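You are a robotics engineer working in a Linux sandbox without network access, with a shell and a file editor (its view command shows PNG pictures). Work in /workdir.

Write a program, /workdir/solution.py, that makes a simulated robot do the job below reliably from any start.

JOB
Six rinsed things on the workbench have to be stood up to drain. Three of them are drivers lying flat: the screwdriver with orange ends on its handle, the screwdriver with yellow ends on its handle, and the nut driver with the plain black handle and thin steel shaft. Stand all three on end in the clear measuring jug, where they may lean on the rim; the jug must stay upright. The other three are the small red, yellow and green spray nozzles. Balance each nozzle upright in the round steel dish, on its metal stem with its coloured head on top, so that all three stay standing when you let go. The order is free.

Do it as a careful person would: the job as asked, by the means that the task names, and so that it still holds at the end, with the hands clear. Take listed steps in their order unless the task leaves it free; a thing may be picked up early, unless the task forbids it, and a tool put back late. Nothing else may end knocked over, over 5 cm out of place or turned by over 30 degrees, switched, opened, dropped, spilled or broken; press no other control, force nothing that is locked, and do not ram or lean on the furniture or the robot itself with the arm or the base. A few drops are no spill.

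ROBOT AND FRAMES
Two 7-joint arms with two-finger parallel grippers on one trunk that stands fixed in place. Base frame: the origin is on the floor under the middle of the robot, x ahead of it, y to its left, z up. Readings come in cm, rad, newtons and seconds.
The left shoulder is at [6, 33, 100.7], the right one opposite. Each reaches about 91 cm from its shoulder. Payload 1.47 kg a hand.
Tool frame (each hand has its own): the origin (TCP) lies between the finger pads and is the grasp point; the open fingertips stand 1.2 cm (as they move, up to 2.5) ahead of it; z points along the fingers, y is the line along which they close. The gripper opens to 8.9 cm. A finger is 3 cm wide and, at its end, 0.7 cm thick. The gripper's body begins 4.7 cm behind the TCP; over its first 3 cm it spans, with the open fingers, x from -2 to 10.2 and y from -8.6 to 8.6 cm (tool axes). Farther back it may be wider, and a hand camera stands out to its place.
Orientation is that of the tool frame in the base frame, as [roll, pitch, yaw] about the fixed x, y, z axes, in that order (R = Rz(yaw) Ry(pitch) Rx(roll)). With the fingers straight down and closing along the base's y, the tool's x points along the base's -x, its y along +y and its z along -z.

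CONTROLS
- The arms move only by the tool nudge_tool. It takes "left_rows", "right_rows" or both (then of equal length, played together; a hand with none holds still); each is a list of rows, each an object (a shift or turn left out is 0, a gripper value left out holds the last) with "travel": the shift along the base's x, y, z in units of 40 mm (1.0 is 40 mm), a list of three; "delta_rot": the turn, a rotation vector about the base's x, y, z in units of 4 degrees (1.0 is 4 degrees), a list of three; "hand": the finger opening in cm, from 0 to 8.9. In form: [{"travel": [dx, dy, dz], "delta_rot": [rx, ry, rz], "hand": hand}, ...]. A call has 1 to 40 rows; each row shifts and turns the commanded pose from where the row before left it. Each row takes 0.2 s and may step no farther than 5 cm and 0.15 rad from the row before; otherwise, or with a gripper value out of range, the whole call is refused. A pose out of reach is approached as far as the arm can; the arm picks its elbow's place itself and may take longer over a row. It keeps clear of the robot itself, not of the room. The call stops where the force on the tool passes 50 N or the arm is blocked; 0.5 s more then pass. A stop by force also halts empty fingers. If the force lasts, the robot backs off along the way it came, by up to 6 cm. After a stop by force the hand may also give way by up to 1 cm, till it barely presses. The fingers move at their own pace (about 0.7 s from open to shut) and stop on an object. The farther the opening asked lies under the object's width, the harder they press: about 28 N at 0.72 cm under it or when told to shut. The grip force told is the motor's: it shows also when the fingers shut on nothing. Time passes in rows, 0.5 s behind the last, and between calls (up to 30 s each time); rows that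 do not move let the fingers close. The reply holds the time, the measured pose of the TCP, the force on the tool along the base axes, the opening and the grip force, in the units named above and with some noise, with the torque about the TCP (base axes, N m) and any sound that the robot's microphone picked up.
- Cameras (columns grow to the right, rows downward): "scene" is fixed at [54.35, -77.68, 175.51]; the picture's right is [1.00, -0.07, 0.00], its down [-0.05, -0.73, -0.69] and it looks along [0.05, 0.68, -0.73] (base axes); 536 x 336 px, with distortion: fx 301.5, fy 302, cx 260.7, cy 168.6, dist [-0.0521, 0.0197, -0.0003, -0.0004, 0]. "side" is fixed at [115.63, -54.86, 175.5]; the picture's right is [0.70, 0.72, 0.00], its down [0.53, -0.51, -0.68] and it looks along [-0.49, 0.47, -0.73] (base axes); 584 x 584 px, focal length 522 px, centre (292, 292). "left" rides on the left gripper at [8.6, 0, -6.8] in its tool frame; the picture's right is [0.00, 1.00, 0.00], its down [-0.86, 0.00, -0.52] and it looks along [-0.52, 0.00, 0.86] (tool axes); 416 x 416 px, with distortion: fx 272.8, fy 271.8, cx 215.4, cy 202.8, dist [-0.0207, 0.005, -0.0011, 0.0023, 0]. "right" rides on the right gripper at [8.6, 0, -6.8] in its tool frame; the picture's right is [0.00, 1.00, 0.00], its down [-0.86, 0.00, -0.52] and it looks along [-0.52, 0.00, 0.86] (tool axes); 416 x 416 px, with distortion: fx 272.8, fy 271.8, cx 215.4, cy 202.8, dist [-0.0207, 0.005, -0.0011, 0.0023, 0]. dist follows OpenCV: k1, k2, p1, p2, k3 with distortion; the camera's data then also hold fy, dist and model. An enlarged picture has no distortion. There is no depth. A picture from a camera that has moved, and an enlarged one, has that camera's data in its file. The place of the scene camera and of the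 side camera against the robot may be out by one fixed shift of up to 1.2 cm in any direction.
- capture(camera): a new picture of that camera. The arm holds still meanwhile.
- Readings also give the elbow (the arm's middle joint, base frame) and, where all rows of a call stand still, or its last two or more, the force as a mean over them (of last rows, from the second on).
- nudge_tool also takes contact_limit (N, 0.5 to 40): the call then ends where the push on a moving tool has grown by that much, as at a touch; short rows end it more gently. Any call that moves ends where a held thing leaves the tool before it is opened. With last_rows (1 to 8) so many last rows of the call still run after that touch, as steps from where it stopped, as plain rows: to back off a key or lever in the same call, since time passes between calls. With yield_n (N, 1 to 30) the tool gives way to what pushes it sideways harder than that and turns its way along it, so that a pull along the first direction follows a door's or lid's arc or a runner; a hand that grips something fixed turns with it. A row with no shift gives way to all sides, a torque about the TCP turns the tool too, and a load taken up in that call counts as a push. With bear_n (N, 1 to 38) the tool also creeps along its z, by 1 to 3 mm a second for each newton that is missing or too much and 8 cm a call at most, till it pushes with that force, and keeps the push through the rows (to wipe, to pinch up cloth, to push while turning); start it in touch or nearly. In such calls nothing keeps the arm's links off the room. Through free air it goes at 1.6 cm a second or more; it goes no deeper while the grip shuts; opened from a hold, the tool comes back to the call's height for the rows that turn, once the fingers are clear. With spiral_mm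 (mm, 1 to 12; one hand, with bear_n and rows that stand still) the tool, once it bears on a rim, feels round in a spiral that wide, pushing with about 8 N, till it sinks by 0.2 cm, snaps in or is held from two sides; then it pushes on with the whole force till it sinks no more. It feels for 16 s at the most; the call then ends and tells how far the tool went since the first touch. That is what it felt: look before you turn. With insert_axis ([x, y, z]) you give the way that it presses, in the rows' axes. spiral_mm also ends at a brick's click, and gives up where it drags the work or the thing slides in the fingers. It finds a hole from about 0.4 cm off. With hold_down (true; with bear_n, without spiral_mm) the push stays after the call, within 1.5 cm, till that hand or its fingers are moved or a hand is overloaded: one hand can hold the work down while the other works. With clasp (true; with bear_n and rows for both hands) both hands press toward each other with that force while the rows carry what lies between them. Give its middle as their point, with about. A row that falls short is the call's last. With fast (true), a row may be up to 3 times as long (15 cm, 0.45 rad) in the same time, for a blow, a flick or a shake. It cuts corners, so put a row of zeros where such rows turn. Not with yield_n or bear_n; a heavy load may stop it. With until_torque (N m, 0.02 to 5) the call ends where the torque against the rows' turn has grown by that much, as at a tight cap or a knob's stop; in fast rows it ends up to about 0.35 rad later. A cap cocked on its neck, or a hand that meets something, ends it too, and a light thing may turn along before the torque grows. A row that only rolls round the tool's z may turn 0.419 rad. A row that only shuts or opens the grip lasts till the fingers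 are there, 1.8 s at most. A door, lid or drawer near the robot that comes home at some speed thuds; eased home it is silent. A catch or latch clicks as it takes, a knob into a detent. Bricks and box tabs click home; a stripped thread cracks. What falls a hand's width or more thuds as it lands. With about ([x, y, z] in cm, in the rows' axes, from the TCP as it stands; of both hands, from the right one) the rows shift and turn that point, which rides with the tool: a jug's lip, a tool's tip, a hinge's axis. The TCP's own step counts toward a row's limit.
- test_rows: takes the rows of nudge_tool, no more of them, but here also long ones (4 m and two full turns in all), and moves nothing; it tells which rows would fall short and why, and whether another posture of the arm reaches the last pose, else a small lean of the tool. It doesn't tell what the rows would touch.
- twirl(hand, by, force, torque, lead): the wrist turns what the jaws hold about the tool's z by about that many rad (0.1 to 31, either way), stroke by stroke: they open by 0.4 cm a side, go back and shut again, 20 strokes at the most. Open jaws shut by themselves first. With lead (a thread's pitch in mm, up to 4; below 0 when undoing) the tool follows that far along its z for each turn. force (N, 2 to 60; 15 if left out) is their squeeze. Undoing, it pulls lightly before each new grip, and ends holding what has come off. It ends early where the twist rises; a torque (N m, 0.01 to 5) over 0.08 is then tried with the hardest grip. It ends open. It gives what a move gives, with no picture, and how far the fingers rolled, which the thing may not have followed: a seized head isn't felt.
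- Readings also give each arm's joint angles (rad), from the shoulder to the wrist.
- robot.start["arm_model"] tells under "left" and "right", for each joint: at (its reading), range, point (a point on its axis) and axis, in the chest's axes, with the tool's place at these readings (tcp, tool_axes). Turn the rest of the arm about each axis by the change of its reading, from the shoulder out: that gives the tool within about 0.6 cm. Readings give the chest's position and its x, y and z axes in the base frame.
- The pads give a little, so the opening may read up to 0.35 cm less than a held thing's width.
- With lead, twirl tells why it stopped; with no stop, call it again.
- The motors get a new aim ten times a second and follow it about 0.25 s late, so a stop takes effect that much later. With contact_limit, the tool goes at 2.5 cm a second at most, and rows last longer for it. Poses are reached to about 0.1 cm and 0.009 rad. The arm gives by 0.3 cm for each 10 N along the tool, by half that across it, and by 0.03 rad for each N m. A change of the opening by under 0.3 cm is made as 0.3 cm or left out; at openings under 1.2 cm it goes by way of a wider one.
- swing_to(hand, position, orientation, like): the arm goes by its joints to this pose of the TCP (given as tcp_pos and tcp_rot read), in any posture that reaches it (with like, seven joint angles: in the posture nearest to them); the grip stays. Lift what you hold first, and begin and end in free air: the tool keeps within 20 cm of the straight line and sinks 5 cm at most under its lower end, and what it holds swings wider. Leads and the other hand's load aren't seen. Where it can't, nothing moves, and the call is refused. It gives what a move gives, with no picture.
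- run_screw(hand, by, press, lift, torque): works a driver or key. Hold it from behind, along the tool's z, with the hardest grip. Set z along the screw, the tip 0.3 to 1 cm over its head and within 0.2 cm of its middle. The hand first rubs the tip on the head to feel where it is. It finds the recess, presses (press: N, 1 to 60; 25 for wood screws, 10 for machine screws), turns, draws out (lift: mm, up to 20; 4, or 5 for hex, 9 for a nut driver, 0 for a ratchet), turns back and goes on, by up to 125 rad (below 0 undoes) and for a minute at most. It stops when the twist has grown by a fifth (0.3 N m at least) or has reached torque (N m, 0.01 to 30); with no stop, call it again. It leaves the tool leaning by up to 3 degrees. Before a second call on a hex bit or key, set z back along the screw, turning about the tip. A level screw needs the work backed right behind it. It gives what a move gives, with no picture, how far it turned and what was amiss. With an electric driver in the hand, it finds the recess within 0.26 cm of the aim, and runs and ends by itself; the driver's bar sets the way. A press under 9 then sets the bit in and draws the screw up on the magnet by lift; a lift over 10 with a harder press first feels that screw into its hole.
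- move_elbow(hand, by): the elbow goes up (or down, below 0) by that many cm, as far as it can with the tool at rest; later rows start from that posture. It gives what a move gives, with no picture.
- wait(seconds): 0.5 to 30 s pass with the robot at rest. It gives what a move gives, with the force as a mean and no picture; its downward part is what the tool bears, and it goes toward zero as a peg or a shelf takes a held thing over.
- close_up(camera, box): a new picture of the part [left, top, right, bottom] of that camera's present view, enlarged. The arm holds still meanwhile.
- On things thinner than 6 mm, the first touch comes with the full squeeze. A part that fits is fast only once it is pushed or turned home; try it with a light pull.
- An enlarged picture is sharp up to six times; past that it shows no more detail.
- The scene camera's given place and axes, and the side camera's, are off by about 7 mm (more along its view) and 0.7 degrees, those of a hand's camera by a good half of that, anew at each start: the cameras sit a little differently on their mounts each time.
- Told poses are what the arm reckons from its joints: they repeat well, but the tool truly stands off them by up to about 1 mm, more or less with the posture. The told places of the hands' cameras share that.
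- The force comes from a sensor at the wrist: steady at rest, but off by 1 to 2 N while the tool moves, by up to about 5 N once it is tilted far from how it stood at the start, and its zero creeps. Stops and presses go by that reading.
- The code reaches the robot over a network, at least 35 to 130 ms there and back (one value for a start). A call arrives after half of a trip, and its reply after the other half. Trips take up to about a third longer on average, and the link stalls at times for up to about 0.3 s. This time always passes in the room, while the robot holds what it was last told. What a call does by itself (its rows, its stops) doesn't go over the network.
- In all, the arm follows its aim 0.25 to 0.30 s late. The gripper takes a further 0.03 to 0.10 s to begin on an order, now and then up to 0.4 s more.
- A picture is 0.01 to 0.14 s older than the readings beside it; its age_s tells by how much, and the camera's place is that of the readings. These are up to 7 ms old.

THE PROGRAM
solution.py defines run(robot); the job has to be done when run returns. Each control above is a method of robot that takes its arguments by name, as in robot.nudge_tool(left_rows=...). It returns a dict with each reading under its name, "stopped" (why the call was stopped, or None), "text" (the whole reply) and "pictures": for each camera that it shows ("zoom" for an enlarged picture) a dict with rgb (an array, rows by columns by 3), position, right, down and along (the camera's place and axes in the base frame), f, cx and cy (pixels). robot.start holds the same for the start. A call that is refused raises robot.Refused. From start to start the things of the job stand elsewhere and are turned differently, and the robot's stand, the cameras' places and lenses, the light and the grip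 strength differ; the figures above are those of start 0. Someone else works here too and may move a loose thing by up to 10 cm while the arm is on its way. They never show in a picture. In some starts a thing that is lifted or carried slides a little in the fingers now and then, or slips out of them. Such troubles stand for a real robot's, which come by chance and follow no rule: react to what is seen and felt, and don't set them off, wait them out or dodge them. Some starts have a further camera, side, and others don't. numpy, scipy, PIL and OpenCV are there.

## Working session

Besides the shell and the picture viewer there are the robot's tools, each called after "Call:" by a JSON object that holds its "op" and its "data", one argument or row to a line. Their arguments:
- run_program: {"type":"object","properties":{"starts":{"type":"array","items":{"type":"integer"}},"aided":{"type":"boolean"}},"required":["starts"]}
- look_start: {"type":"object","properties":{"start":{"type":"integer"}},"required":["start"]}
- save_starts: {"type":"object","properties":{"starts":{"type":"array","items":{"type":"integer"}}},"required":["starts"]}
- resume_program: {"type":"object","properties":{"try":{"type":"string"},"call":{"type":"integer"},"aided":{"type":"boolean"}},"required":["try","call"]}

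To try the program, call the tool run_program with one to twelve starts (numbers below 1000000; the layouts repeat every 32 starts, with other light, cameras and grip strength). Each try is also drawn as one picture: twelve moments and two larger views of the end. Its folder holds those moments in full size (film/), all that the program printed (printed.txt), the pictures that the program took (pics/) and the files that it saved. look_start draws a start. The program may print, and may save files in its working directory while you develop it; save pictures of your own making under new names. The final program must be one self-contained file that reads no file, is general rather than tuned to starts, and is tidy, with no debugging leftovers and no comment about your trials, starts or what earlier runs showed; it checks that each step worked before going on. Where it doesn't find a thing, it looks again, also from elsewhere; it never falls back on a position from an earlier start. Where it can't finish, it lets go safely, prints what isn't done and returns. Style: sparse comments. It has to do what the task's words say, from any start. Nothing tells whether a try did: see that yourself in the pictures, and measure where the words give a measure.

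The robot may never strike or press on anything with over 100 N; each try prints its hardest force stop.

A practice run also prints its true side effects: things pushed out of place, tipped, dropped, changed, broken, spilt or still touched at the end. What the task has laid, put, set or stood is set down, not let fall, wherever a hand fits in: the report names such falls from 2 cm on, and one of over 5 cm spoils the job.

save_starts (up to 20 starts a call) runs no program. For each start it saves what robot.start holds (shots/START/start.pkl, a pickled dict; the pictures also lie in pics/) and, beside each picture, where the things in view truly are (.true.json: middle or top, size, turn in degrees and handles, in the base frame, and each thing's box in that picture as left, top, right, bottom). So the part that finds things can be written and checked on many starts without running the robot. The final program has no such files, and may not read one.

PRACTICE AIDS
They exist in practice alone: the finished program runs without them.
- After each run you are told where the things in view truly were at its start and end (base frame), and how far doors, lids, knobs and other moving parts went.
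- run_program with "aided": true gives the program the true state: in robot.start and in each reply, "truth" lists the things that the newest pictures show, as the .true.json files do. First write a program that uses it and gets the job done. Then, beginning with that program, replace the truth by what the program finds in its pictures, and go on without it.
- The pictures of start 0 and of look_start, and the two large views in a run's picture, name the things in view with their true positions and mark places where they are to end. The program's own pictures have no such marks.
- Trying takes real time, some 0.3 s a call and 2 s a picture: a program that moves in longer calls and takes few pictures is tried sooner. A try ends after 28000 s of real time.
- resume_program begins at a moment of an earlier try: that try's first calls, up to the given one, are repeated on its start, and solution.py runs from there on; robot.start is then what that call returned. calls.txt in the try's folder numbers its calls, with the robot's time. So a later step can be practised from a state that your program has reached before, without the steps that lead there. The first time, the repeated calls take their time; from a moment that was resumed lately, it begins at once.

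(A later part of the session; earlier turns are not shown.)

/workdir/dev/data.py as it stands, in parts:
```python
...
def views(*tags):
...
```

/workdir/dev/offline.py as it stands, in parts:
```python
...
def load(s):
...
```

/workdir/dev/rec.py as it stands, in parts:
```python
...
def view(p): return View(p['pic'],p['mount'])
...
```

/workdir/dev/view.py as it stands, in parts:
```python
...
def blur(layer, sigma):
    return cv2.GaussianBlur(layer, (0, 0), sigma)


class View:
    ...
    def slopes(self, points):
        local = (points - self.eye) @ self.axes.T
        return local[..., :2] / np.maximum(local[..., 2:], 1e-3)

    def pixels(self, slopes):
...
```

```bash
cd /workdir/dev && cat survey.py view.py
```

```text
from plan import *
# ---
FIRST_GUESS_TOP = 86.0
SURE = {'orange screwdriver': 0.6, 'yellow screwdriver': 0.6, 'nut driver': 0.85, 'jug': 0.6, 'dish': 0.5}
VESSELS = {'jug': (find_jug, JUG_HEIGHT, DRIVERS), 'dish': (find_dish, DISH_FLOOR, NOZZLES)}
EVERYTHING = (*VESSELS, *DRIVERS, *NOZZLES)
NEAR_SWEEP = [(11, across) for across in (0, 25, 50, -25, -50)], 46
WIDE_SWEEP = [(16, across) for across in (12, 37, 62, 80, -12, -37, -62, -80)], 36


def crossing(sights):
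    """The point nearest to several (eye, ray) sights, and how far they miss it."""
    across = [np.eye(3) - np.outer(ray, ray) for _, ray in sights]
    point = np.linalg.solve(sum(across), sum(a @ eye for a, (eye, _) in zip(across, sights)))
    return point, max(np.linalg.norm(a @ (point - eye)) for a, (eye, _) in zip(across, sights))


class Survey:
    """Finds things with the hand cameras; hints holds where each was last seen, done what has been stood up."""

    def __init__(self, robot):
        readings = dict(robot.start)
        self.arms = [Arm(robot, name, readings) for name in ('left', 'right')]
        self.scene, self.hints, self.done = None, {}, set()

    def other(self, arm):
        return self.arms[arm is self.arms[0]]

    def by_reach(self, point):
        return sorted(self.arms, key=lambda arm: distance(point, arm.shoulder))

    def go(self, arm, q):
        if np.abs(arm.reading('joint angles') - q).max() > 0.01:
            arm.travel(self.scene, q, self.other(arm))

    def park(self, arm):
        if not arm.is_at(*arm.forward(arm.home)[:2]):
            self.go(arm, arm.home)

    def look_around(self, arm, enough):
        """Takes pictures from above the robot's own place till enough(pictures) gives something."""
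        views, found = [], None
        for spot in (None, (30, 24, -30, 35), (20, 50, 70, 45), (25, 35, 0, 20)):
            if found is None:
                x, y, azimuth, tilt = spot or np.zeros(4)
                arm.swing(arm.solve(np.array([x, y * arm.side, 128.0]), tilted(azimuth * arm.side, tilt)) if spot else arm.home)
                views.append(arm.look())
                found = enough(views)
        if len(views) > 1:
            arm.swing(arm.home)
        return found

    def find_bench(self):
        views = []
        for arm in self.arms:
            arm.grip(OPEN)
            mount = self.look_around(arm, lambda seen: fit_mount(seen[-1]))
            arm.mount = arm.mount if mount is None else mount
            note('mount', mount)  # dev
            views.append(arm.look())
        bench = fit_edge(views, FIRST_GUESS_TOP)
        for arm in self.arms:
            bench = bench or self.look_around(arm, lambda seen: fit_edge(seen, FIRST_GUESS_TOP))
        if bench is None:
            raise Trouble('the bench was not found')
        return bench, views

    def prepare(self):
        tag('prepare')  # dev
        bench, first = self.find_bench()
        scene = self.scene = Scene(bench)
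        views = self.sweep(*NEAR_SWEEP)
        pairs = [(a, b) for a, b in itertools.combinations(views, 2) if a.mount is b.mount and 12 < distance(a.eye, b.eye) < 36]
        top, quality = max(filter(None, (fit_top(a, b, bench, 4) for a, b in pairs)), key=lambda fit: fit[1], default=(0, 0))
        note('top', top, quality)  # dev
        if quality > 0.2:
            scene.bench = fit_edge(first + views, top) or bench
        self.record(views)
        # A standing nozzle, seen from two sides, tells the top's height more exactly than the grain does.
        for name in NOZZLES:
            heads = self.sight_heads(self.hints[name], NOZZLES)[0] if name in self.hints else {}
            tops = [head[2] - HEAD_HEIGHT for head in heads.values() if -0.9 < head[2] - HEAD_HEIGHT - scene.bench.top < 1.3]
            if tops:
                scene.bench = fit_edge(first + views, np.median(tops) + 0.1) or scene.bench
                break
        note('bench', scene.bench.top, scene.bench.front, bearing(scene.bench.inward))  # dev
        self.record(views)

    def look_down(self, point, height, aside=0.0, arms=None):
        """A picture of the point from that far above it, or from as near to there as an arm gets."""
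        bench = self.scene.bench
        for back, arm in itertools.product(range(0, 25, 4), arms or self.by_reach(point)):
            out = unit(level(point - arm.shoulder))
            eye = point + height * UP + aside * bench.across - back * out
            for azimuth in (bearing(bench.inward), bearing(out)):
                R = tilted(azimuth, 20 + np.degrees(np.arctan2((point - eye) @ heading(azimuth), height)))
                q = arm.solve(eye - R @ LENS, R)
                if q is not None and self.scene.gap(arm.body(q, hand_balls(OPEN))) > 1.5:
                    self.park(self.other(arm))
                    self.go(arm, q)
                    arm.grip(OPEN)
                    return arm.look()
        return None

    def sweep(self, stations, height):
        points = [self.scene.bench.point(*station) for station in stations]
        views = [self.look_down(point, height, arms=self.by_reach(point)[:1]) for point in points]
        return [view for view in views if view is not None]

    def sight_vessel(self, view, name):
        """The vessel's pose and its score; one that still fits where it was counts for more."""
        find, known = VESSELS[name][0], getattr(self.scene, name)
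        pose, quality = find(view, self.scene.bench)
        if known is not None and view.sees(self.hints.get(name, view.eye)):
            same, fit = find(view, self.scene.bench, known)
            if fit > 0.75 * quality:
                return same, 1.5 * fit
        return pose, quality

    def record(self, views, names=EVERYTHING, sought=None):
        """Enters the sought thing, and what is new or has moved, into the scene; returns the names of what is surely seen."""
        scene, bench, best = self.scene, self.scene.bench, {}
        names = [name for name in names if name not in self.done]
        for view in views:
            found = find_drivers(view, bench, [name for name in names if name in DRIVERS])
            found.update({name: self.sight_vessel(view, name) for name in VESSELS if name in names})
            for name, (pose, quality) in found.items():
                if pose is not None and quality > best.get(name, (None, 0))[1]:
                    best[name] = pose, quality
        note('saw', {name[:3]: (pose.round(1).tolist(), round(float(q), 2)) for name, (pose, q) in best.items()})  # dev
        sure = {name for name, (_, quality) in best.items() if quality > SURE[name]}
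        for name, (pose, quality) in best.items():
            place = np.r_[pose[:2], bench.top + (VESSELS[name][1] if name in VESSELS else AXIS_HEIGHT)]
            if name in sure and name in DRIVERS:
                scene.things[name] = place, heading(pose[2])
            elif name in sure:
                self.move_vessel(name, pose, name == sought)
            if name in sure or quality > 0.75 * SURE[name] and name not in self.hints:
                self.hints[name] = place
        for name in NOZZLES:
            heads = [head for view in views if name in names for head in self.heads(view, name)]
            if heads:
                place = min(heads, key=lambda head: head[0])[1]
                if name not in scene.things or distance(place, scene.things[name][0]) > 1.5:
                    self.hints[name] = place
                    scene.things[name] = place, -UP
                    note('saw', name, place, len(heads))  # dev
        return sure

    def move_vessel(self, name, pose, exact):
        """Enters the place of the jug or the dish; what stands in it goes along."""
        scene, before = self.scene, getattr(self.scene, name)
        moved = before is not None and distance(pose, before) > 1.0
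        if exact or moved or before is None:
            setattr(scene, name, pose)
        for thing in self.done.intersection(VESSELS[name][2]) if moved else ():
            self.hints[thing] = scene.things[thing][0] + np.r_[pose[:2] - before[:2], 0]
            scene.things[thing] = self.hints[thing], scene.things[thing][1]

    def heads(self, view, name):
        """The places of blobs that could be this nozzle, as (doubt, place, ray)."""
        scene, heads = self.scene, []
        for ray, implied in find_heads(view, name):
            place = view.eye + ray * (scene.bench.top + HEAD_HEIGHT - view.eye[2]) / min(ray[2], -0.1)
            if scene.ground(place + ray * DISH_FLOOR / ray[2]) > scene.bench.top:
                place = place + ray * DISH_FLOOR / ray[2]
            size = implied / np.linalg.norm(place - view.eye)
            if name == 'yellow nozzle' and 'yellow screwdriver' in scene.things:
                handle = scene.balls('yellow screwdriver')[:7, :3]
                if np.linalg.norm(np.cross(handle - view.eye, ray), axis=1).min() < 1.8:
                    continue
            if 0.7 < size < 1.7 and -2 < scene.bench.depth(place) < WASHER_DEPTH + 1:
                heads.append((abs(size - 0.95) + 0.3 * (1 + ray[2]) + ramp(scene.bench.depth(place), 23, 26), place, ray))
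        return heads

    def nearby(self, point):
        return [name for name in EVERYTHING if name not in self.hints or distance(self.hints[name], point) < 32]

    def locate(self, name):
        """Measures a thing from above, searching the bench if it isn't where it was last seen."""
        tag('locate', name)  # dev
        for sweep in (None, NEAR_SWEEP, WIDE_SWEEP):
            if sweep:
                self.hints.pop(name, None)
                self.scene.things.pop(name, None)
                self.record(self.sweep(*sweep))
            for _ in range(3):
                if name not in self.hints:
                    break
                hint = self.hints[name]
                if name in self.measure_nozzles(hint, [name]) if name in NOZZLES else self.measure(name, hint):
                    return
                if distance(self.hints[name], hint) < 1:
                    break
        raise Lost(f'the {name} was not found')

    def measure(self, name, hint):
        view = self.look_down(hint, 30 if name == 'jug' else 37)
        if view is None or name not in self.record([view], self.nearby(hint), name) or distance(self.hints[name], hint) > 5:
            return False
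        if name == 'jug':
            self.count_standing(view)
        return True

    def count_standing(self, view):
        """Enters which drivers stand in the jug."""
        scene = self.scene
        for name in DRIVERS:
            stand, quality = find_standing(view, scene.bench, scene.jug, name)
            known, butt = scene.things.get(name), DRIVERS[name][0]
            expected = name in self.done and distance(stand[0] - butt * stand[1], known[0] - butt * known[1]) < 2
            note('stands', name, dev_centre(name, stand), quality, expected)  # dev
            if quality > (0.55 if expected else 0.7):
                self.done.add(name)
                scene.things[name] = known if expected else stand
                self.hints[name] = scene.things[name][0]
            else:
                self.done.discard(name)

    def sight_heads(self, point, names):
        """The heads of nozzles near the point, measured from two sides, and the two pictures."""
        scene, arm, heads = self.scene, self.by_reach(point)[0], {}
        views = [self.look_down(point, 26, aside * arm.side, [arm]) for aside in (-7, 7)]
        if None in views:
            return heads, views
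        self.record(views[1:], [name for name in self.nearby(point) if name not in DRIVERS])
        for name in names:
            options = []
            for first, second in itertools.product(*(self.heads(view, name) for view in views)):
                head, miss = crossing([(views[0].eye, first[2]), (views[1].eye, second[2])])
                note('head', name, head, miss)  # dev
                if miss < 0.3 and 0.1 < head[2] - scene.ground(head) < 3.8 and distance(head, point) < 9:
                    options.append((first[0] + second[0], head))
            if options:
                heads[name] = min(options, key=lambda option: option[0])[1]
        return heads, views

    def measure_nozzles(self, point, names):
        """Enters the nozzles near the point into the scene; returns the names of those it could measure."""
        scene, (heads, views) = self.scene, self.sight_heads(point, names)
        self.done.difference_update(names)
        for name, head in heads.items():
            ground = scene.ground(head)
            height = min(HEAD_HEIGHT, LYING_HEIGHT, UPTURNED_HEIGHT, key=lambda height: abs(head[2] - ground - height))
            axis = UP * np.sign(LYING_HEIGHT - height)
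            if height == LYING_HEIGHT:
                yaw, slope = find_stem(views, name, head)
                note('stem', yaw, slope)  # dev
                axis = sloping(yaw, LYING_SLOPE * (slope > (3 if ground > scene.bench.top else 10)))
            self.hints[name] = np.r_[head[:2], ground + height]
            scene.things[name] = self.hints[name], axis
            note('nozzle', name, head[2] - ground, axis)  # dev
            if height == HEAD_HEIGHT and ground > scene.bench.top:
                self.done.add(name)
        return list(heads)

    def inspect(self, vessel):
        """Measures the jug or the dish, and what stands in it."""
        self.locate(vessel)
        if vessel == 'dish' and self.done.intersection(NOZZLES):
            tag('inspect dish')  # dev
            self.measure_nozzles(self.hints['dish'] + HEAD_HEIGHT * UP, self.done.intersection(NOZZLES))
from kin import *
# ---
LENS = np.array([8.6, 0.0, -6.8])
LENS_AXES = np.array([[0, 1, 0], [-0.8557, 0, -0.5175], [-0.5175, 0, 0.8557]])
HUES = {'red': (-8, 13), 'orange': (19, 13), 'yellow': (52, 17), 'green': (142, 35)}
BENCH_TINT = np.float32([1.02, 1.05, 0.93])
FINGER_EDGES = [[(1.35, 5.23, 0.2), (1.35, 5.23, 0.8)], [(1.35, 5.08, 1.17), (1.35, 4.67, 1.17)],
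                [(1.0, 4.42, 1.1), (-1.0, 4.42, 1.1)], [(-1.5, 4.42, 0.5), (-1.5, 4.42, -0.3)]]


def climb(score, start, span, steps=9, rounds=4):
    """Grid search that narrows around its best point; score rates an array of candidates."""
    best, span = np.array(start, float), np.array(span, float)
    for _ in range(rounds):
        cube = np.stack(np.meshgrid(*[np.linspace(-1, 1, steps)] * len(best)), -1).reshape(-1, len(best))
        values = score(best + span * cube)
        best, span = best + span * cube[values.argmax()], span * 2.5 / (steps - 1)
        steps = min(steps, 7)
    return best, values.max()


def ramp(value, low, high):
    return np.clip((value - low) / (high - low), 0, 1)


def blur(layer, sigma):
    return cv2.GaussianBlur(layer, (0, 0), sigma)


class View:
    """One picture and its camera; mount corrects the camera's place (cm, own axes) and its roll."""

    def __init__(self, picture, mount=(0.0, 0.0, 0.0, 0.0)):
        self.rgb, self.mount = np.asarray(picture['rgb'], np.float32), mount
        told = Rotation.from_matrix([picture['right'], picture['down'], picture['along']]).as_matrix()
        self.eye = np.array(picture['position'], float) + np.array(mount[:3]) @ told
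        self.axes = turn(UP, mount[3]) @ told
        self.f = np.array([picture['f'], picture.get('fy', picture['f'])], float)
        self.centre = np.array([picture['cx'], picture['cy']]) - 0.5
        self.dist = np.array(picture.get('dist', np.zeros(5)), float)
        self.grey = blur(self.rgb.mean(-1), 0.6)
        dark = self.rgb[self.grey <= np.percentile(self.grey, 40)].mean(0) + 1
        self.dark = dark.mean()
        unclipped = 1 - 0.6 * ramp(self.rgb.max(-1, keepdims=True), 200, 255)
        self.even = self.rgb * (BENCH_TINT * self.dark / dark) ** unclipped

    def colour(self, name, lit=1.0):
        """How much each pixel looks like that paint, from 0 to 1; a lower lit takes in shaded parts."""
        hue, vivid, value = np.moveaxis(cv2.cvtColor(self.even, cv2.COLOR_RGB2HSV), -1, 0)
        middle, width = HUES[name.split()[0]]
        off = np.abs((hue - middle + 180) % 360 - 180)
        return ramp(width - off, -3, 3) * ramp(vivid, 0.1, 0.3) * ramp(vivid * value / self.dark, 0.3 * lit, lit)

    def sees(self, points):
        """Whether the points lie in the picture, clear of the open fingers."""
        slopes = self.slopes(points)
        pixels, side, low = self.pixels(slopes), np.abs(slopes[..., 0]), slopes[..., 1]
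        inside = np.all((pixels >= 1) & (pixels <= np.array(self.grey.shape[::-1]) - 2), -1)
        return inside & (low < 0.62) & ((low < 0.16) | (side < 0.34))

    def rays(self, pixels):
        slopes = cv2.undistortPoints((np.reshape(pixels, (-1, 1, 2)) - self.centre) / self.f, np.eye(3), self.dist)
        return unit(np.c_[slopes[:, 0], np.ones(len(slopes))] @ self.axes)

    def slopes(self, points):
        local = (points - self.eye) @ self.axes.T
        return local[..., :2] / np.maximum(local[..., 2:], 1e-3)

    def pixels(self, slopes):
        x, y = np.moveaxis(np.clip(slopes, -1.5, 1.5), -1, 0)
        k1, k2, p1, p2, k3 = self.dist
        r2 = x * x + y * y
        gain = 1 + r2 * (k1 + r2 * (k2 + r2 * k3))
        bent = np.stack([x * gain + 2 * p1 * x * y + p2 * (r2 + 2 * x * x),
                         y * gain + p1 * (r2 + 2 * y * y) + 2 * p2 * x * y], -1)
        return (bent * self.f + self.centre).astype(np.float32)

    def read(self, layer, pixels):
        flat = pixels.reshape(-1, 2)
        rows = np.pad(flat, ((0, -len(flat) % 512), (0, 0))).reshape(-1, 512, 2)
        values = cv2.remap(layer, rows, None, cv2.INTER_LINEAR, borderMode=cv2.BORDER_REPLICATE)
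        return values.reshape(-1, *layer.shape[2:])[:len(flat)].reshape(*pixels.shape[:-1], *layer.shape[2:])

    def at(self, layer, points):
        return self.read(layer, self.pixels(self.slopes(points)))


def fit_mount(view):
    """The camera's mounting error from the outline of the open fingers, or None on a dark ground."""
    sides = np.repeat([1, -1], len(FINGER_EDGES))
    points = np.array([np.linspace(a, b, 5) * [1, side, 1] for side in (1, -1) for a, b in FINGER_EDGES])
    points = (points - LENS) @ LENS_AXES.T
    along = unit(np.diff((points[..., :2] / points[..., 2:])[:, ::4], axis=1))
    out = 0.006 * sides[:, None, None] * along[..., ::-1] * [-1, 1]

    def both_sides(mounts, reach=1.0):
        local = points - mounts[:, None, None, :3]
        slopes = local[..., :2] / local[..., 2:]
        slopes = slopes + np.radians(mounts[:, None, None, 3:]) * slopes[..., ::-1] * [-1, 1]
        return [view.read(view.grey, view.pixels(slopes + way * reach * out)) for way in (1, -1)]

    def contrast(mounts):
        outside, inside = both_sides(mounts)
        return ((outside - inside) / (outside + 60)).mean((1, 2))

    shift, _ = climb(lambda c: contrast(np.c_[c, np.zeros(len(c))]), np.zeros(3), [1.1, 1.1, 1.9], 21, 2)
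    mount, _ = climb(contrast, np.r_[shift, 0], [0.05, 0.05, 0.15, 0.8], 7)
    outside, inside = both_sides(mount[None], 1.7)
    return mount if (outside > 1.5 * inside).mean() > 0.9 else None
```

```bash
cd /workdir/dev && cat plan.py arm.py build.py devlog.py rec.py
```

```text
from arm import *
# ---
Grip = collections.namedtuple('Grip', 'cost p R opening')
# A pose to move to from p + away, and the joint angles there.
Goal = collections.namedtuple('Goal', 'cost p R away q')
GRIP_FROM_TIP = 17.6


def in_tool(thing, p, R):
    """A thing's place in the tool frame once the fingers have centred it."""
    return R.T @ (thing[0] - p) * [1, 0, 1], unit(R.T @ thing[1] * [1, 0, 1])


def in_base(held, p, R):
    return p + R @ held[0], R @ held[1]


def upright(held, azimuth):
    """The tool orientation that holds the thing on end, with the fingers pointing toward azimuth."""
    across = heading(azimuth + 90) * (1 if held[1][0] > 0.05 else -1)
    return np.array([-UP, across, np.cross(-UP, across)]).T @ np.array([held[1], [0, 1, 0], np.cross(held[1], [0, 1, 0])])


def clearance(scene, balls, p, R, away, skip):
    shares = np.linspace(0, 1, int(np.linalg.norm(away) / 1.8) + 2)
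    return scene.gap(carried(balls, p + np.outer(shares, away), R), skip).min()


def reach(scene, arm, p, R, away, cost=0.0):
    """The goal, if the arm can come straight to it from that far away."""
    path = [arm.solve(p, R)]
    for share in np.linspace(0, 1, int(np.linalg.norm(away) / 8.5) + 2)[1:]:
        q = None if path[-1] is None else arm.solve(p + share * away, R, path[-1])
        if q is None or np.abs(q - path[-1]).max() > 0.9:
            return None
        path.append(q)
    if scene.gap(arm.body(path[0], np.empty((0, 4)))) < 2:
        return None
    return Goal(cost + max(map(strain, path)), p, R, away, path[-1])


def best_goal(scene, arm, options, room):
    """The cheapest reachable option (cost, p, R, away); the less room an option leaves, the more it costs."""
    best = None
    for cost, p, R, away in sorted(options, key=lambda option: option[0]):
        if best and cost > best.cost - 0.3:
            break
        gap = room(p, R, away)
        cost += 4 * ramp(gap, 1.3, 0.3) ** 2
        goal = reach(scene, arm, p, R, away, cost) if gap > 0.3 and not (best and cost > best.cost) else None
        if goal and not (best and goal.cost > best.cost):
            best = goal
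    return best


def clear_grips(scene, name, options):
    """Grips, best first, from options (cost, point on the tool's axis, R); the fingers reach almost to the ground."""
    (origin, axis), balls, grips = scene.things[name], scene.balls(name), []
    lowest = scene.ground(origin) + (0.5 if axis[2] < -0.9 else 1.3 if axis[2] > 0.9 else 0.3)
    for cost, point, R in options:
        openings = 5.2, 4.4
        if name in NOZZLES:
            sides = (balls[:, :3] - point) @ R[:, 1] + [balls[:, 3], -balls[:, 3]]
            point, openings = point + R[:, 1] * (sides.min() + sides.max()) / 2, np.ptp(sides) + [2.2, 1.0, 0.4]
        for rank, opening in enumerate(openings):
            corners = np.array([(x, y * (opening / 2 + 0.75), 2.5) for x in (-1.5, 1.5) for y in (-1, 1)])
            p = point + R[:, 2] * (lowest - point[2] - (corners @ R[2]).min()) / R[2, 2]
            bite = 2.5 - ((point if name in DRIVERS or axis[2] > 0.9 else origin) - p) @ R[:, 2]
            gap = clearance(scene, hand_balls(opening), p, R, 8 * UP, [name]) if bite > 0.25 else 0
            if gap > (0.3 if name in DRIVERS else 0.12):
                grips.append(Grip(cost + 0.5 * rank ** 2 + 3 * ramp(gap, 1.15, 0.3) + 2 * ramp(bite, 0.6, 0.25), p, R, opening))
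    return sorted(grips, key=lambda grip: grip.cost)


def reachable(scene, arm, grips):
    """The first dozen grips that the arm can come down on, as (grip, goal), best first."""
    picks = ((grip, reach(scene, arm, grip.p, grip.R, 8 * UP, grip.cost)) for grip in grips)
    return sorted(itertools.islice((pick for pick in picks if pick[1]), 12), key=lambda pick: pick[1].cost)


def lying_grips(scene, name, options):
    """Grips across a lying thing from options (cost, distance behind its origin, pitch toward its foot, roll, camera side)."""
    origin, axis = scene.things[name]
    poses = []
    for cost, behind, pitch, roll, side in options:
        R = turn(unit(level(axis)), roll) @ tilted(bearing(side * axis), side * pitch)
        # A nozzle's head lies so low that only the finger's lower corner reaches it.
        corner = np.clip(2 * R[2, 0], -0.7, 0.7) * (name in NOZZLES)
        poses.append((cost + abs(roll) / 8, origin - behind * axis + corner * R[:, 0], R))
    return clear_grips(scene, name, poses)


def standing_grips(scene, arm, name):
    """Grips with which a thing can be stood up."""
    origin, axis = scene.things[name]
    if name in DRIVERS:
        options = [(abs(pitch - 17) / 14, GRIP_FROM_TIP - DRIVERS[name][1], pitch, roll, -1)
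                   for pitch in (-12, -5, 3, 10, 17, 24) for roll in (0, -8, 8)]
        return lying_grips(scene, name, options)
    if axis[2] > 0.9:
        return []
    if axis[2] > -0.9:
        options = [(abs(pitch - 24) / 10, 0, pitch, roll, -1) for pitch in (8, 13, 18, 24, 28) for roll in (0, -8, 8)]
        return lying_grips(scene, name, options)
    natural = bearing(origin - arm.shoulder)
    return clear_grips(scene, name, [(abs(swerve) / 50 + abs(tilt - 26) / 15, origin, tilted(natural + swerve, tilt))
                                     for swerve in range(-80, 81, 20) for tilt in (0, 12, 22, 31, 40)])


def jug_goal(scene, arm, name, held, standing, avoid=()):
    """Where the tool stands the held driver in the jug: foot near the middle, handle at the rim, apart from the others."""
    tip = DRIVERS[name][1]
    floor = np.r_[scene.jug[:2], scene.bench.top + JUG_FLOOR]
    natural = bearing(floor - arm.shoulder)
    taken = [bearing(scene.things[other][0] - 4 * scene.things[other][1] - floor) for other in standing]
    load, hand, opened = thing_balls(name, *held), hand_balls(3.4), hand_balls(4.8)
    options = []
    for lean, foot in itertools.product(natural + np.arange(0, 360, 15), (1.2, 2.0, 0.0, -1.5)):
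        rest = JUG_RADIUS - 0.55 - handle_radius(14.1 - tip)
        tilt = turn(heading(lean + 90), np.degrees(np.arctan2(rest - foot, JUG_HEIGHT - JUG_FLOOR)))
        away = (24.5 if standing else 17.5) * (UP + 0.14 * heading(lean))
        cost = (apart(lean, natural) / 60 * (not standing) + sum(abs(apart(lean, other) - 120) / 25 for other in taken)
                + 1.5 * abs(foot - 1.2) + sum(2 * ramp(apart(lean, other), 50, 0) for other in avoid))
        for swerve in range(-60, 61, 20):
            R = tilt @ upright(held, natural + swerve)
            options.append((cost + abs(swerve) / 50, floor + foot * heading(lean) - R @ (held[0] + tip * held[1]), R, away))

    def room(p, R, away):
        return min(clearance(scene, hand, p, R, away / 2, [name]), clearance(scene, opened, p + UP, R, -6 * R[:, 2], [name]),
                   clearance(scene, load[:-2], p, R, away, [name, 'jug']) + 0.2)

    return best_goal(scene, arm, options, room)


def dish_goal(scene, arm, name, held, standing):
    """Where the tool stands the held nozzle in the dish: at the hardest free corner of the easiest triangle."""
    middle = np.r_[scene.dish, scene.bench.top + DISH_FLOOR + HEAD_HEIGHT]
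    natural = bearing(middle - arm.shoulder)
    balls = np.r_[hand_balls(3.1), thing_balls(name, *held)[:1]]
    turns = [(abs(swerve) / 80, upright(held, natural + swerve)) for swerve in range(-75, 76, 15)]

    def corner_goal(head, later):
        def room(p, R, away):
            gaps = [spacing(carried(balls, p, R), thing_balls(name, other, -UP)) for other in later]
            return min([clearance(scene, balls, p, R, away, [name]), *gaps])

        return best_goal(scene, arm, [(cost, head - R @ held[0], R, 6 * UP) for cost, R in turns], room)

    best = np.inf, None
    for radius, phase in itertools.product((2.8, 3.5), range(0, 120, 15)):
        corners, goals = [middle + radius * heading(natural + phase + angle) for angle in (0, 120, 240)], []
        for other in standing:
            corners.pop(np.linalg.norm(corners - scene.things[other][0], axis=1).argmin())
        cost = radius - 2.8
        for head in corners:
            if cost < best[0]:
                goals.append(corner_goal(head, [other for other in corners if other is not head]))
                cost += goals[-1].cost if goals[-1] else 8
        if cost < best[0] and any(goals):
            best = cost, max(filter(None, goals), key=lambda goal: goal.cost)._replace(cost=cost / len(corners))
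    return best[1]


def watch_goal(scene, arm, busy, R):
    """Joint angles from which the arm sees the jug, and a driver held over it with orientation R, from the side."""
    options = itertools.product((32, 38, 45, 54), range(-45, 46, 15), (1, -1))
    for back, swerve, way in sorted(options, key=lambda option: option[0] / 10 + abs(option[1]) / 20):
        azimuth = bearing(way * R[:, 1]) + swerve
        facing = tilted(azimuth, 121 - np.degrees(np.arctan2(20, back)))
        eye = np.r_[scene.jug[:2], scene.bench.top + 44] - back * heading(azimuth)
        q = arm.solve(eye - facing @ LENS, facing)
        if q is not None:
            body = arm.body(q, hand_balls(OPEN))
            if scene.gap(body) > 3 and spacing(body, busy) > 9:
                return q
    return None


def loose_grips(scene, arm, name):
    """Any grips with which a thing can be moved."""
    origin, axis = scene.things[name]
    if axis[2] < -0.9:
        return standing_grips(scene, arm, name)
    if axis[2] > 0.9:
        natural = bearing(origin - arm.shoulder)
        return clear_grips(scene, name, [(abs(swerve) / 60 + (tilt < 45), origin + 2.8 * UP, tilted(natural + swerve, tilt))
                                         for swerve in range(-180, 180, 15) for tilt in (50, 40, 0)])
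    if name in DRIVERS:
        return lying_grips(scene, name, [(abs(pitch) / 15 + (behind < 2), behind, pitch, roll, side)
                                         for behind in (DRIVERS[name][0] - 6.3, 1.6) for pitch in (0, -10, 10, -20, 20, -30, 30)
                                         for roll in (0, -9, 9, -17, 17) for side in (1, -1) if side * pitch > -25])
    poses = []
    for skew, shift, tilt in itertools.product(range(-175, 180, 15), (0, -0.9, 0.9), (8, -8, 20, 33, 46)):
        R, off = tilted(bearing(axis) + skew, tilt), min(abs(skew), 180 - abs(skew))
        poses.append((np.interp(off, [10, 25, 65, 85], [0, 1.5, 3, 1.5]) + abs(shift) + abs(tilt) / 20, origin + shift * R[:, 0], R))
    return clear_grips(scene, name, poses)


def free_places(scene, name, span):
    """Free places (origin, axis, yaw) where a thing could rest, pointing away from the robot, nearest first."""
    bench, (origin, axis), places = scene.bench, scene.things[name], []
    height, slope = (AXIS_HEIGHT, 0) if name in DRIVERS else (HEAD_HEIGHT, 90) if axis[2] < -0.9 else (LYING_HEIGHT, LYING_SLOPE)
    for swerve, depth, across in itertools.product(range(-100, 101, 20), (6, 8, 10, 12), np.arange(*span, 3)):
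        point, yaw = bench.point(depth, across, height), bearing(bench.inward) + swerve
        balls = thing_balls(name, point, sloping(yaw, slope))
        inside = bench.depth(balls[:, :3]).min() > 1.8 and np.abs(balls[:, :3] @ bench.across - np.mean(span)).max() < np.ptp(span) / 2
        if inside and scene.ground(point) == bench.top and scene.things_gap(balls, [name]) > 1.5:
            gap = scene.gap(balls[:7] + [0, 0, 1.5, 0], [name])
            if gap > 2.2 and scene.gap(balls + [0, 0, 1.3, 0], [name]) > 0.3:
                cost = distance(point, origin) / 12 + apart(yaw, bearing(axis)) / 150 + 2 * ramp(gap, 5, 2)
                places.append((cost, point, sloping(yaw, slope), yaw))
    return [place[1:] for place in sorted(places, key=lambda place: place[0])]


def turning_move(scene, arm, name, span):
    """A (grip, where to take it, where to put it) that leaves a thing easy to stand up, or None."""
    origin, axis = scene.things[name]

    def spins(R, target, yaw):
        spin = turn(UP, yaw - bearing(axis if abs(axis[2]) < 0.9 else R[:, 0]))
        if axis[2] > 0.9:
            # A nozzle that rests on its head is tipped as far as the hand can tilt back.
            return [tilted(yaw, -25) @ R.T if R[2, 0] > 0.5 else spin]
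        return [align(spin @ axis, target) @ spin] + [spin] * int(scene.ground(origin) > scene.bench.top)

    picks = reachable(scene, arm, loose_grips(scene, arm, name))
    for point, target, yaw in free_places(scene, name, span)[:150] if picks else ():
        scene.things[name] = point, target
        easy = any(reach(scene, arm, grip.p + 2 * unit(level(grip.p - arm.shoulder)), grip.R, 8 * UP)
                   for grip in standing_grips(scene, arm, name)[:3] if grip.cost < 1.5)
        scene.things[name] = origin, axis
        for grip, pick in picks if easy else ():
            for spin in spins(grip.R, target, yaw):
                p, R = point + spin @ (grip.p - origin), spin @ grip.R
                if clearance(scene, hand_balls(grip.opening), p, R, 7 * UP, [name]) > 0.3:
                    if goal := reach(scene, arm, p, R, 7 * UP):
                        return grip, pick, goal
    return None
from scene import *
# ---
OPEN = 8.9


class Trouble(Exception):
    """A step did not go as planned."""


class Lost(Trouble):
    """A thing was not found anywhere."""


class Arm(Kin):
    """One arm; load names what it holds, and held is that thing's (origin, axis) in the tool frame."""

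    def __init__(self, robot, name, readings):
        super().__init__(robot.start, name)
        self.robot, self.name, self.readings = robot, name, readings
        self.side = 1 if name == 'left' else -1
        self.mount, self.opening = np.zeros(4), float(self.reading('grip_width'))
        self.load = self.held = None
        self.home = self.solve(np.array([44.0, 37 * self.side, 126]), tilted(0, 45))

    def reading(self, key):
        return np.array(self.readings[f'{self.name}_{key}'], float)

    def pose(self):
        return self.reading('tcp_pos'), Rotation.from_euler('xyz', self.reading('tcp_rot')).as_matrix()

    def call(self, control, **arguments):
        try:
            reply = getattr(self.robot, control)(**arguments)
        except self.robot.Refused as refusal:
            raise Trouble(f'the robot refused: {refusal}') from None
        self.readings.update(reply)
        trace(self, control, arguments, reply)  # dev
        if self.load and self.reading('grip_width') < 0.35:
            self.load, self.opening = None, 0.0
            raise Trouble('it slipped out of the fingers')
        return reply['stopped']

    def rest(self, seconds=0.5):
        self.call('wait', seconds=seconds)

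    def look(self):
        self.rest()
        reply = self.robot.capture(camera=self.name)
        keep(self, reply['pictures'][self.name], reply)  # dev
        return View(reply['pictures'][self.name], self.mount)

    def grip(self, opening):
        self.load = None
        if abs(opening - self.opening) > 0.25:
            self.call('nudge_tool', **{f'{self.name}_rows': [{'hand': float(opening)}]})
            self.opening = float(self.reading('grip_width'))

    def follow(self, poses, touch=None):
        """Takes the tool through the poses, a row for each; False if it was stopped."""
        rows = [{'travel': list((b - a) / 4), 'delta_rot': list(np.degrees(rotvec(B @ A.T)) / 4)}
                for (a, A), (b, B) in zip([self.pose(), *poses], poses)]
        limit = {} if touch is None else {'contact_limit': touch}
        return not any(self.call('nudge_tool', **{f'{self.name}_rows': rows[done:done + 40]}, **limit)
                       for done in range(0, len(rows), 40))

    def is_at(self, p, R):
        at, now = self.pose()
        return np.linalg.norm(at - p) < 0.7 and np.linalg.norm(rotvec(R @ now.T)) < 0.06

    def line(self, p, R=None, step=2.0, touch=None):
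        """Moves the tool straight; True if it got there without a stop."""
        at, now = self.pose()
        R = now if R is None else R
        spin = rotvec(R @ now.T)
        count = int(max(np.linalg.norm(p - at) / step, np.linalg.norm(spin) / 0.08)) + 1
        poses = [(at + share * (p - at), cv2.Rodrigues(share * spin)[0] @ now) for share in np.arange(1, count + 1) / count]
        return self.follow(poses, touch) and self.is_at(p, R)

    def swing(self, goal):
        """Takes the tool along the path that a straight move of the joints would give."""
        start = self.reading('joint angles')
        poses = [self.forward(q)[:2] for q in np.linspace(start, goal, 21)]
        pace = max(max(np.linalg.norm(b - a) / 4.3, np.linalg.norm(rotvec(B @ A.T)) / 0.135)
                   for (a, A), (b, B) in zip(poses, poses[1:]))
        shares = np.linspace(0, 1, int(20 * pace * (1.8 if self.load else 1)) + 3)[1:]
        shares = shares ** 2 * (3 - 2 * shares) if self.load else shares
        p, R = poses[-1]
        if not self.follow([self.forward(start + share * (goal - start))[:2] for share in shares]):
            raise Trouble('the arm was stopped on its way')
        note('   off', np.abs(self.reading('joint angles') - goal).max(), goal)  # dev
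        if not self.is_at(p, R) or np.abs(self.reading('joint angles') - goal).max() > 2.0:
            note('   SHORT', self.reading('joint angles'), goal, self.readings['text'][:400])  # dev
            self.call('swing_to', hand=self.name, position=list(p), like=list(goal),
                      orientation=list(Rotation.from_matrix(R).as_euler('xyz')))

    def balls(self):
        hand = hand_balls(self.opening)
        return np.r_[hand, thing_balls(self.load, *self.held)] if self.load else hand

    def body(self, q, balls):
        """Those tool-frame balls, and more along the forearm, in the base frame."""
        p, R, points, _ = self.forward(q)
        return np.r_[carried(balls, p, R), np.c_[np.linspace(points[3], points[4], 5), np.full(5, 5.2)]]

    def travel(self, scene, goal, other):
        """Goes to the joint angles by the clearest of a few routes, keeping a load low and over the bench."""
        start, balls, bench = self.reading('joint angles'), self.balls(), scene.bench
        obstacle = other.body(other.reading('joint angles'), other.balls())

        def gaps(bodies):
            return np.minimum(scene.gap(bodies), spacing(bodies, obstacle) - 3)

        def rate(a, b):
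            bodies = np.array([self.body(q, balls) for q in np.linspace(a, b, int(np.abs(b - a).max() / 0.06) + 2)])
            room, fingers = gaps(bodies), bodies[:, 0, :3]
            cost = 0.3 + np.abs(b - a).max() + np.sum(ramp(room, 5, -5) ** 2) + 100 * (room.min() < least)
            risk = 0.2 * ramp(bench.depth(fingers), 7, -3) + 0.05 * ramp(fingers[:, 2] - bench.top, 10, 60)
            return cost + risk.sum() * bool(self.load)

        def beside(q):
            p, R = self.forward(q)[:2]
            inward = np.clip(12 - bench.depth(p), -6, 6 * bool(self.load)) * bench.inward
            shifts = [rise * UP + pull * inward for rise in (6, 13, 22) for pull in (0, 1)]
            shifts += [rise * UP + inward + way * bench.across for rise in (2, 12) for way in (13, -13)]
            options = [self.solve(p + shift, R, q) for shift in shifts]
            return [option for option in options if option is not None]

        least = min(1.0, gaps(np.array([self.body(q, balls) for q in (start, goal)])).min() - 0.3)
        best = rate(start, goal), [goal]
        if best[0] > 0.8 + np.abs(goal - start).max():
            outs = [(0, [])] + [(rate(start, q), [q]) for q in beside(start) + [self.home]]
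            ins = [(0, [])] + [(rate(q, goal), [q]) for q in beside(goal)]
            for (first, out), (last, into) in itertools.product(outs, ins):
                a, b = (out or [start])[0], (into or [goal])[0]
                if first + last + np.abs(b - a).max() < best[0]:
                    best = min(best, (first + last + rate(a, b), out + into + [goal]), key=lambda route: route[0])
        note('route', len(best[1]), round(best[0], 1))  # dev
        if best[0] >= 100:
            raise Trouble('there is no clear way')
        for q in best[1]:
            self.swing(q)
import re, sys
parts = []
for m in ['kin', 'view', 'find', 'scene', 'arm', 'plan', 'survey', 'job']:
    s = open(f'/workdir/dev/{m}.py').read()
    parts.append((s.split('# ---\n', 1)[1] if m != 'kin' else s).strip('\n'))
src = '\n\n\n'.join(parts) + '\n'
if 'final' in sys.argv:
    src = ''.join(l for l in src.splitlines(True) if not l.rstrip().endswith('# dev'))
else:
    src += '\n\n' + open('/workdir/dev/devlog.py').read()
    for extra in sys.argv[1:]: src += '\n\n' + open(extra).read()
open('/workdir/solution.py', 'w').write(src)
compile(src, 'solution.py', 'exec'); print(len(src.splitlines()), 'lines')
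import pickle
np.set_printoptions(precision=2, suppress=True, linewidth=200)
DEV = dict(t=0, n=0, seen={}, pics=[], tag='')
def note(*a):
    open('log.txt', 'a').write('%6.1f #%d ' % (DEV['t'], DEV['n']) + ' '.join(str(round(x, 2) if isinstance(x, float) else x) for x in a) + '\n')
DEVNAME = {'orange screwdriver': 'cross screwdriver', 'yellow screwdriver': 'flat screwdriver', 'nut driver': 'nut driver'}
def truth_log(arm, reply):
    DEV.setdefault('arms', {})[arm.name] = arm
    for t in reply.get('truth') or []:
        if not any(w in t['name'] for w in ('driver', 'jug', 'dish', 'nozzle')): continue
        c = np.array(t['centre'])
        if any(a.load and t['name'] == DEVNAME.get(a.load, 'spray nozzle') and np.linalg.norm(c - a.pose()[0]) < (12 if a.load in DRIVERS else 4) for a in DEV['arms'].values()):
            a = [a for a in DEV['arms'].values() if a.load][0]; p, R = a.pose()
            note('   HELD', t['name'], R.T @ (c - p), 'tilt', t['tilt']); continue
        key = (t['name'], tuple(c))
        if key not in DEV['seen']:
            DEV['seen'][key] = 1; note('   TRUE', t['name'], c, t['yaw'], t['tilt'])
def trace(arm, control, arguments, reply):
    DEV['t'] = reply['time']; DEV['n'] += 1
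    if control != 'wait' or arm.load:
        note(' ', arm.name[0], control[:5], arm.reading('tcp_pos'), 'w', arm.reading('grip_width'), 'g', arm.reading('gripper_force'), 'F', arm.reading('contact_force'), 'T', np.round(100 * arm.reading('torque'), 1), reply['stopped'] or '', [l for l in reply['text'].split('\n') if 'sound' in l or 'heard' in l] or '')
    if control == 'swing_to' and np.abs(arm.reading('joint angles') - arguments['like']).max() > 0.15:
        note('   POSTURE', arm.reading('joint angles'), 'like', np.array(arguments['like']))
    truth_log(arm, reply)
def keep(arm, picture, reply):
    DEV['n'] += 1
    DEV['pics'].append(dict(n=DEV['n'], tag=DEV['tag'], hand=arm.name, pic=picture, mount=arm.mount, pose=arm.pose(), w=arm.opening, truth=reply.get('truth')))
    truth_log(arm, reply)
def tag(*a):
    DEV['tag'] = ' '.join(map(str, a)); note('==', *a)
def dump():
    pickle.dump(DEV['pics'], open('views.pkl', 'wb'))
def dev_centre(name, held):
    return held[0] + held[1] * ((DRIVERS[name][1] - DRIVERS[name][0]) / 2 if name in DRIVERS else 0.97)
def dev_held(arm, pose):
    DEV['pics'][-1].update(holder=pose, held=arm.held, load=arm.load)
"""recorded pictures of full runs, with truth"""
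import sys; sys.path.insert(0,'/workdir/dev')
import pickle,glob,re,numpy as np
from find import *
np.set_printoptions(precision=2, suppress=True, linewidth=170)
TN={'cross screwdriver':'orange screwdriver','flat screwdriver':'yellow screwdriver','nut driver':'nut driver'}
def runs(pat='0[1-9][0-9]'):
    for d in sorted(glob.glob(f'/workdir/runs/{pat}_start*')):
        if int(d.split('/')[-1][:3])<14: continue
        try: P=pickle.load(open(d+'/views.pkl','rb'))
        except Exception: continue
        if not P or not P[0]['truth']: continue
        l=[l for l in open(d+'/log.txt') if ' bench ' in l][-1].split()
        yield d.split('/')[-1],P,Bench(86.0 if d.endswith('start52') else float(l[-3]),float(l[-1]),float(l[-2]))
def view(p): return View(p['pic'],p['mount'])
def lying(p):
    out={}
    for t in p['truth'] or []:
        if t['name'] in TN and t['centre'][2]<87.8:
            k=TN[t['name']]; b,tip=DRIVERS[k]
            out[k]=np.r_[(np.array(t['centre'])-heading(t['yaw'])*(tip-b)/2)[:2],t['yaw']]
    return out
def jug(p):
    for t in p['truth'] or []:
        if t['name']=='measuring jug': return np.r_[(np.array(t['centre'])-1.45*heading(t['yaw']))[:2],t['yaw']]
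def dish(p):
    for t in p['truth'] or []:
        if 'dish' in t['name']: return np.array(t['centre'][:2])
```

```bash
cd /workdir/dev && cat pv.py sum.sh && cat > /tmp/t_up.py <<'E'
import sys; sys.path.insert(0,'/workdir/dev')
from rec import *
P=pickle.load(open('/workdir/runs/017_start36/views.pkl','rb'))
ims=[]
for i in (54,55,56):
    p=P[i]; v=view(p)
    t=[t for t in p['truth'] if 'nozzle' in t['name']]
    print(i,p['tag'],[(x['centre'],x['tilt']) for x in t])
    up=[x for x in t if x['tilt']>170][0]
    c=v.pixels(v.slopes(np.array(up['centre'])))
    x,y=int(c[0]),int(c[1])
    crop=v.rgb[max(y-45,0):y+45,max(x-45,0):x+45]
    ims.append(cv2.resize(np.uint8(crop),(360,360),interpolation=cv2.INTER_CUBIC))
cv2.imwrite('/tmp/up.png',np.hstack(ims)[...,::-1])
E
python /tmp/t_up.py
```

```text
import sys,pickle,numpy as np
from PIL import Image, ImageDraw
# pv.py out cols size run:idx,idx ...
out=sys.argv[1]; cols=int(sys.argv[2]); size=int(sys.argv[3]); ims=[]
for a in sys.argv[4:]:
    run,sel=a.split(':'); P=pickle.load(open(f'/workdir/runs/{run}/views.pkl','rb'))
    idx=[int(i) for i in sel.split(',')] if sel[0].isdigit() else [i for i,p in enumerate(P) if p['tag'].startswith(sel)]
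    for i in idx:
        m=Image.fromarray(np.uint8(P[i]['pic']['rgb'])).resize((size,size),Image.LANCZOS)
        ImageDraw.Draw(m).text((2,2),f"{run[-7:]} {i} #{P[i]['n']} {P[i]['tag'][:22]}",fill=(0,255,255)); ims.append(m)
rows=(len(ims)+cols-1)//cols; W=Image.new('RGB',(cols*size,rows*size))
for i,m in enumerate(ims): W.paste(m,(i%cols*size,i//cols*size))
W.save(out)
#!/bin/bash
# brief log of a run
grep -vE "^ *[0-9.]+ #[0-9]+   [lr] (nudge|wait)|HELD|  off|route|saw|head |== locate" $1/log.txt | cut -c1-${2:-170}
54 locate green nozzle [([70.1, -10.8, 88.9], 0), ([72.7, -16.9, 88.9], 0), ([71.2, -13.0, 88.9], 180)]
55 locate green nozzle [([70.1, -10.8, 88.9], 0), ([72.7, -16.9, 88.9], 0), ([71.2, -13.0, 88.9], 180)]
56 locate green nozzle [([70.1, -10.8, 88.9], 0), ([72.7, -16.9, 88.9], 0), ([71.2, -13.0, 88.9], 180)]
```

View /tmp/up.png

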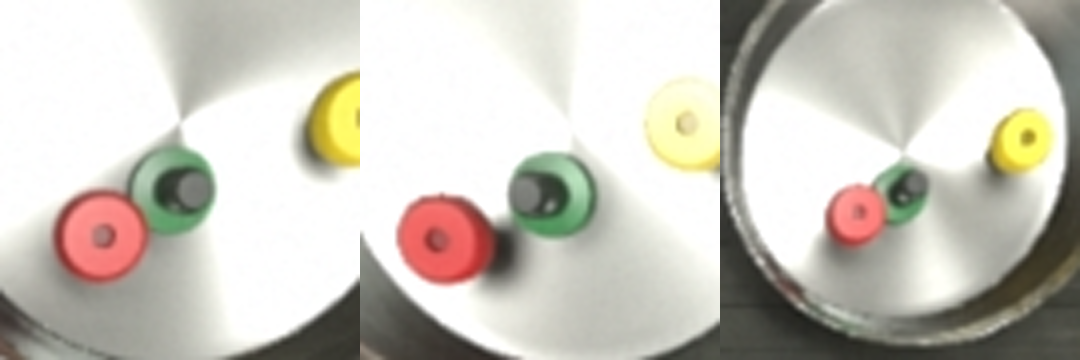

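```bash
cd /workdir/dev && cat /tmp/t_fp.py; cat > /tmp/t_up2.py <<'E'
import sys; sys.path.insert(0,'/workdir/dev')
from rec import *
P=pickle.load(open('/workdir/runs/017_start36/views.pkl','rb'))
ims=[]
for i in (54,55,56):
    p=P[i]; v=view(p)
    t=[t for t in p['truth'] if 'nozzle' in t['name']]
    up=[x for x in t if x['tilt']>170][0]
    c=v.pixels(v.slopes(np.array(up['centre'])))
    x,y=int(c[0]),int(c[1])
    colour='green nozzle'
    bright, shaded = (np.uint8(blur(v.colour(colour, lit), 0.7) > 0.45) for lit in (1.0, 0.55))
    im=np.dstack([bright,shaded,shaded*0])*255
    crop=im[max(y-45,0):y+45,max(x-45,0):x+45]
    print(v.dark, v.even[y-8:y+9:2,x-10])
    ims.append(cv2.resize(np.uint8(crop),(360,360),interpolation=cv2.INTER_NEAREST))
cv2.imwrite('/tmp/up.png',np.hstack(ims)[...,::-1])
E
python /tmp/t_up2.py
```

```text
import sys; sys.path.insert(0,'/workdir/dev')
from rec import *
import survey, types
n=0
for name,P,bench in runs():
    S=survey.Survey.__new__(survey.Survey); S.scene=survey.Scene(bench); fp=[]
    for i,p in enumerate(P[:70]):
        if not p['tag'].startswith(('prepare','locate','inspect')) or i<4: continue
        v=view(p); d=dish(p); S.scene.dish=d; n+=1
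        L=lying(p); S.scene.things={k:(np.r_[x[:2],87.55],heading(x[2])) for k,x in L.items()}
        T=[np.array(t['centre']) for t in p['truth'] if t['name']=='spray nozzle' or t['name']=='flat screwdriver' and t['centre'][2]>90]
        for c in NOZZLES:
            for doubt,place,r in S.heads(v,c):
                if not T or min(np.linalg.norm(np.cross(t-v.eye,r)) for t in T)>2: fp.append((i,c[0],round(float(doubt),1),round(float(bench.depth(place))),round(float(distance(place,jug(p)))) if jug(p) is not None else None))
    print(name,len(fp),fp[:5])
print(n)
41.06776 [[231.6  235.33 229.15]
 [159.44 170.39 157.28]
 [137.65 157.36 140.14]
 [179.32 204.45 182.42]
 [176.28 200.46 180.47]
 [163.4  190.44 168.37]
 [150.53 179.41 151.23]
 [150.53 155.36 128.04]
 [147.56 103.24  81.66]]
41.347706 [[253.05 255.38 255.63]
 [254.05 255.38 254.63]
 [254.05 255.38 255.63]
 [254.05 255.38 255.63]
 [254.05 255.38 255.63]
 [254.05 255.38 255.63]
 [254.05 255.38 255.63]
 [254.05 255.38 255.63]
 [234.71 238.52 231.83]]
46.752895 [[253.1  254.8  255.09]
 [252.08 254.82 254.1 ]
 [254.1  253.79 254.09]
 [254.1  255.8  255.09]
 [254.1  241.76 239.09]
 [234.74 146.7  141.08]
 [254.1  142.45 138.05]
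 [209.37 107.74 103.08]
 [185.36  95.75  92.08]]
```

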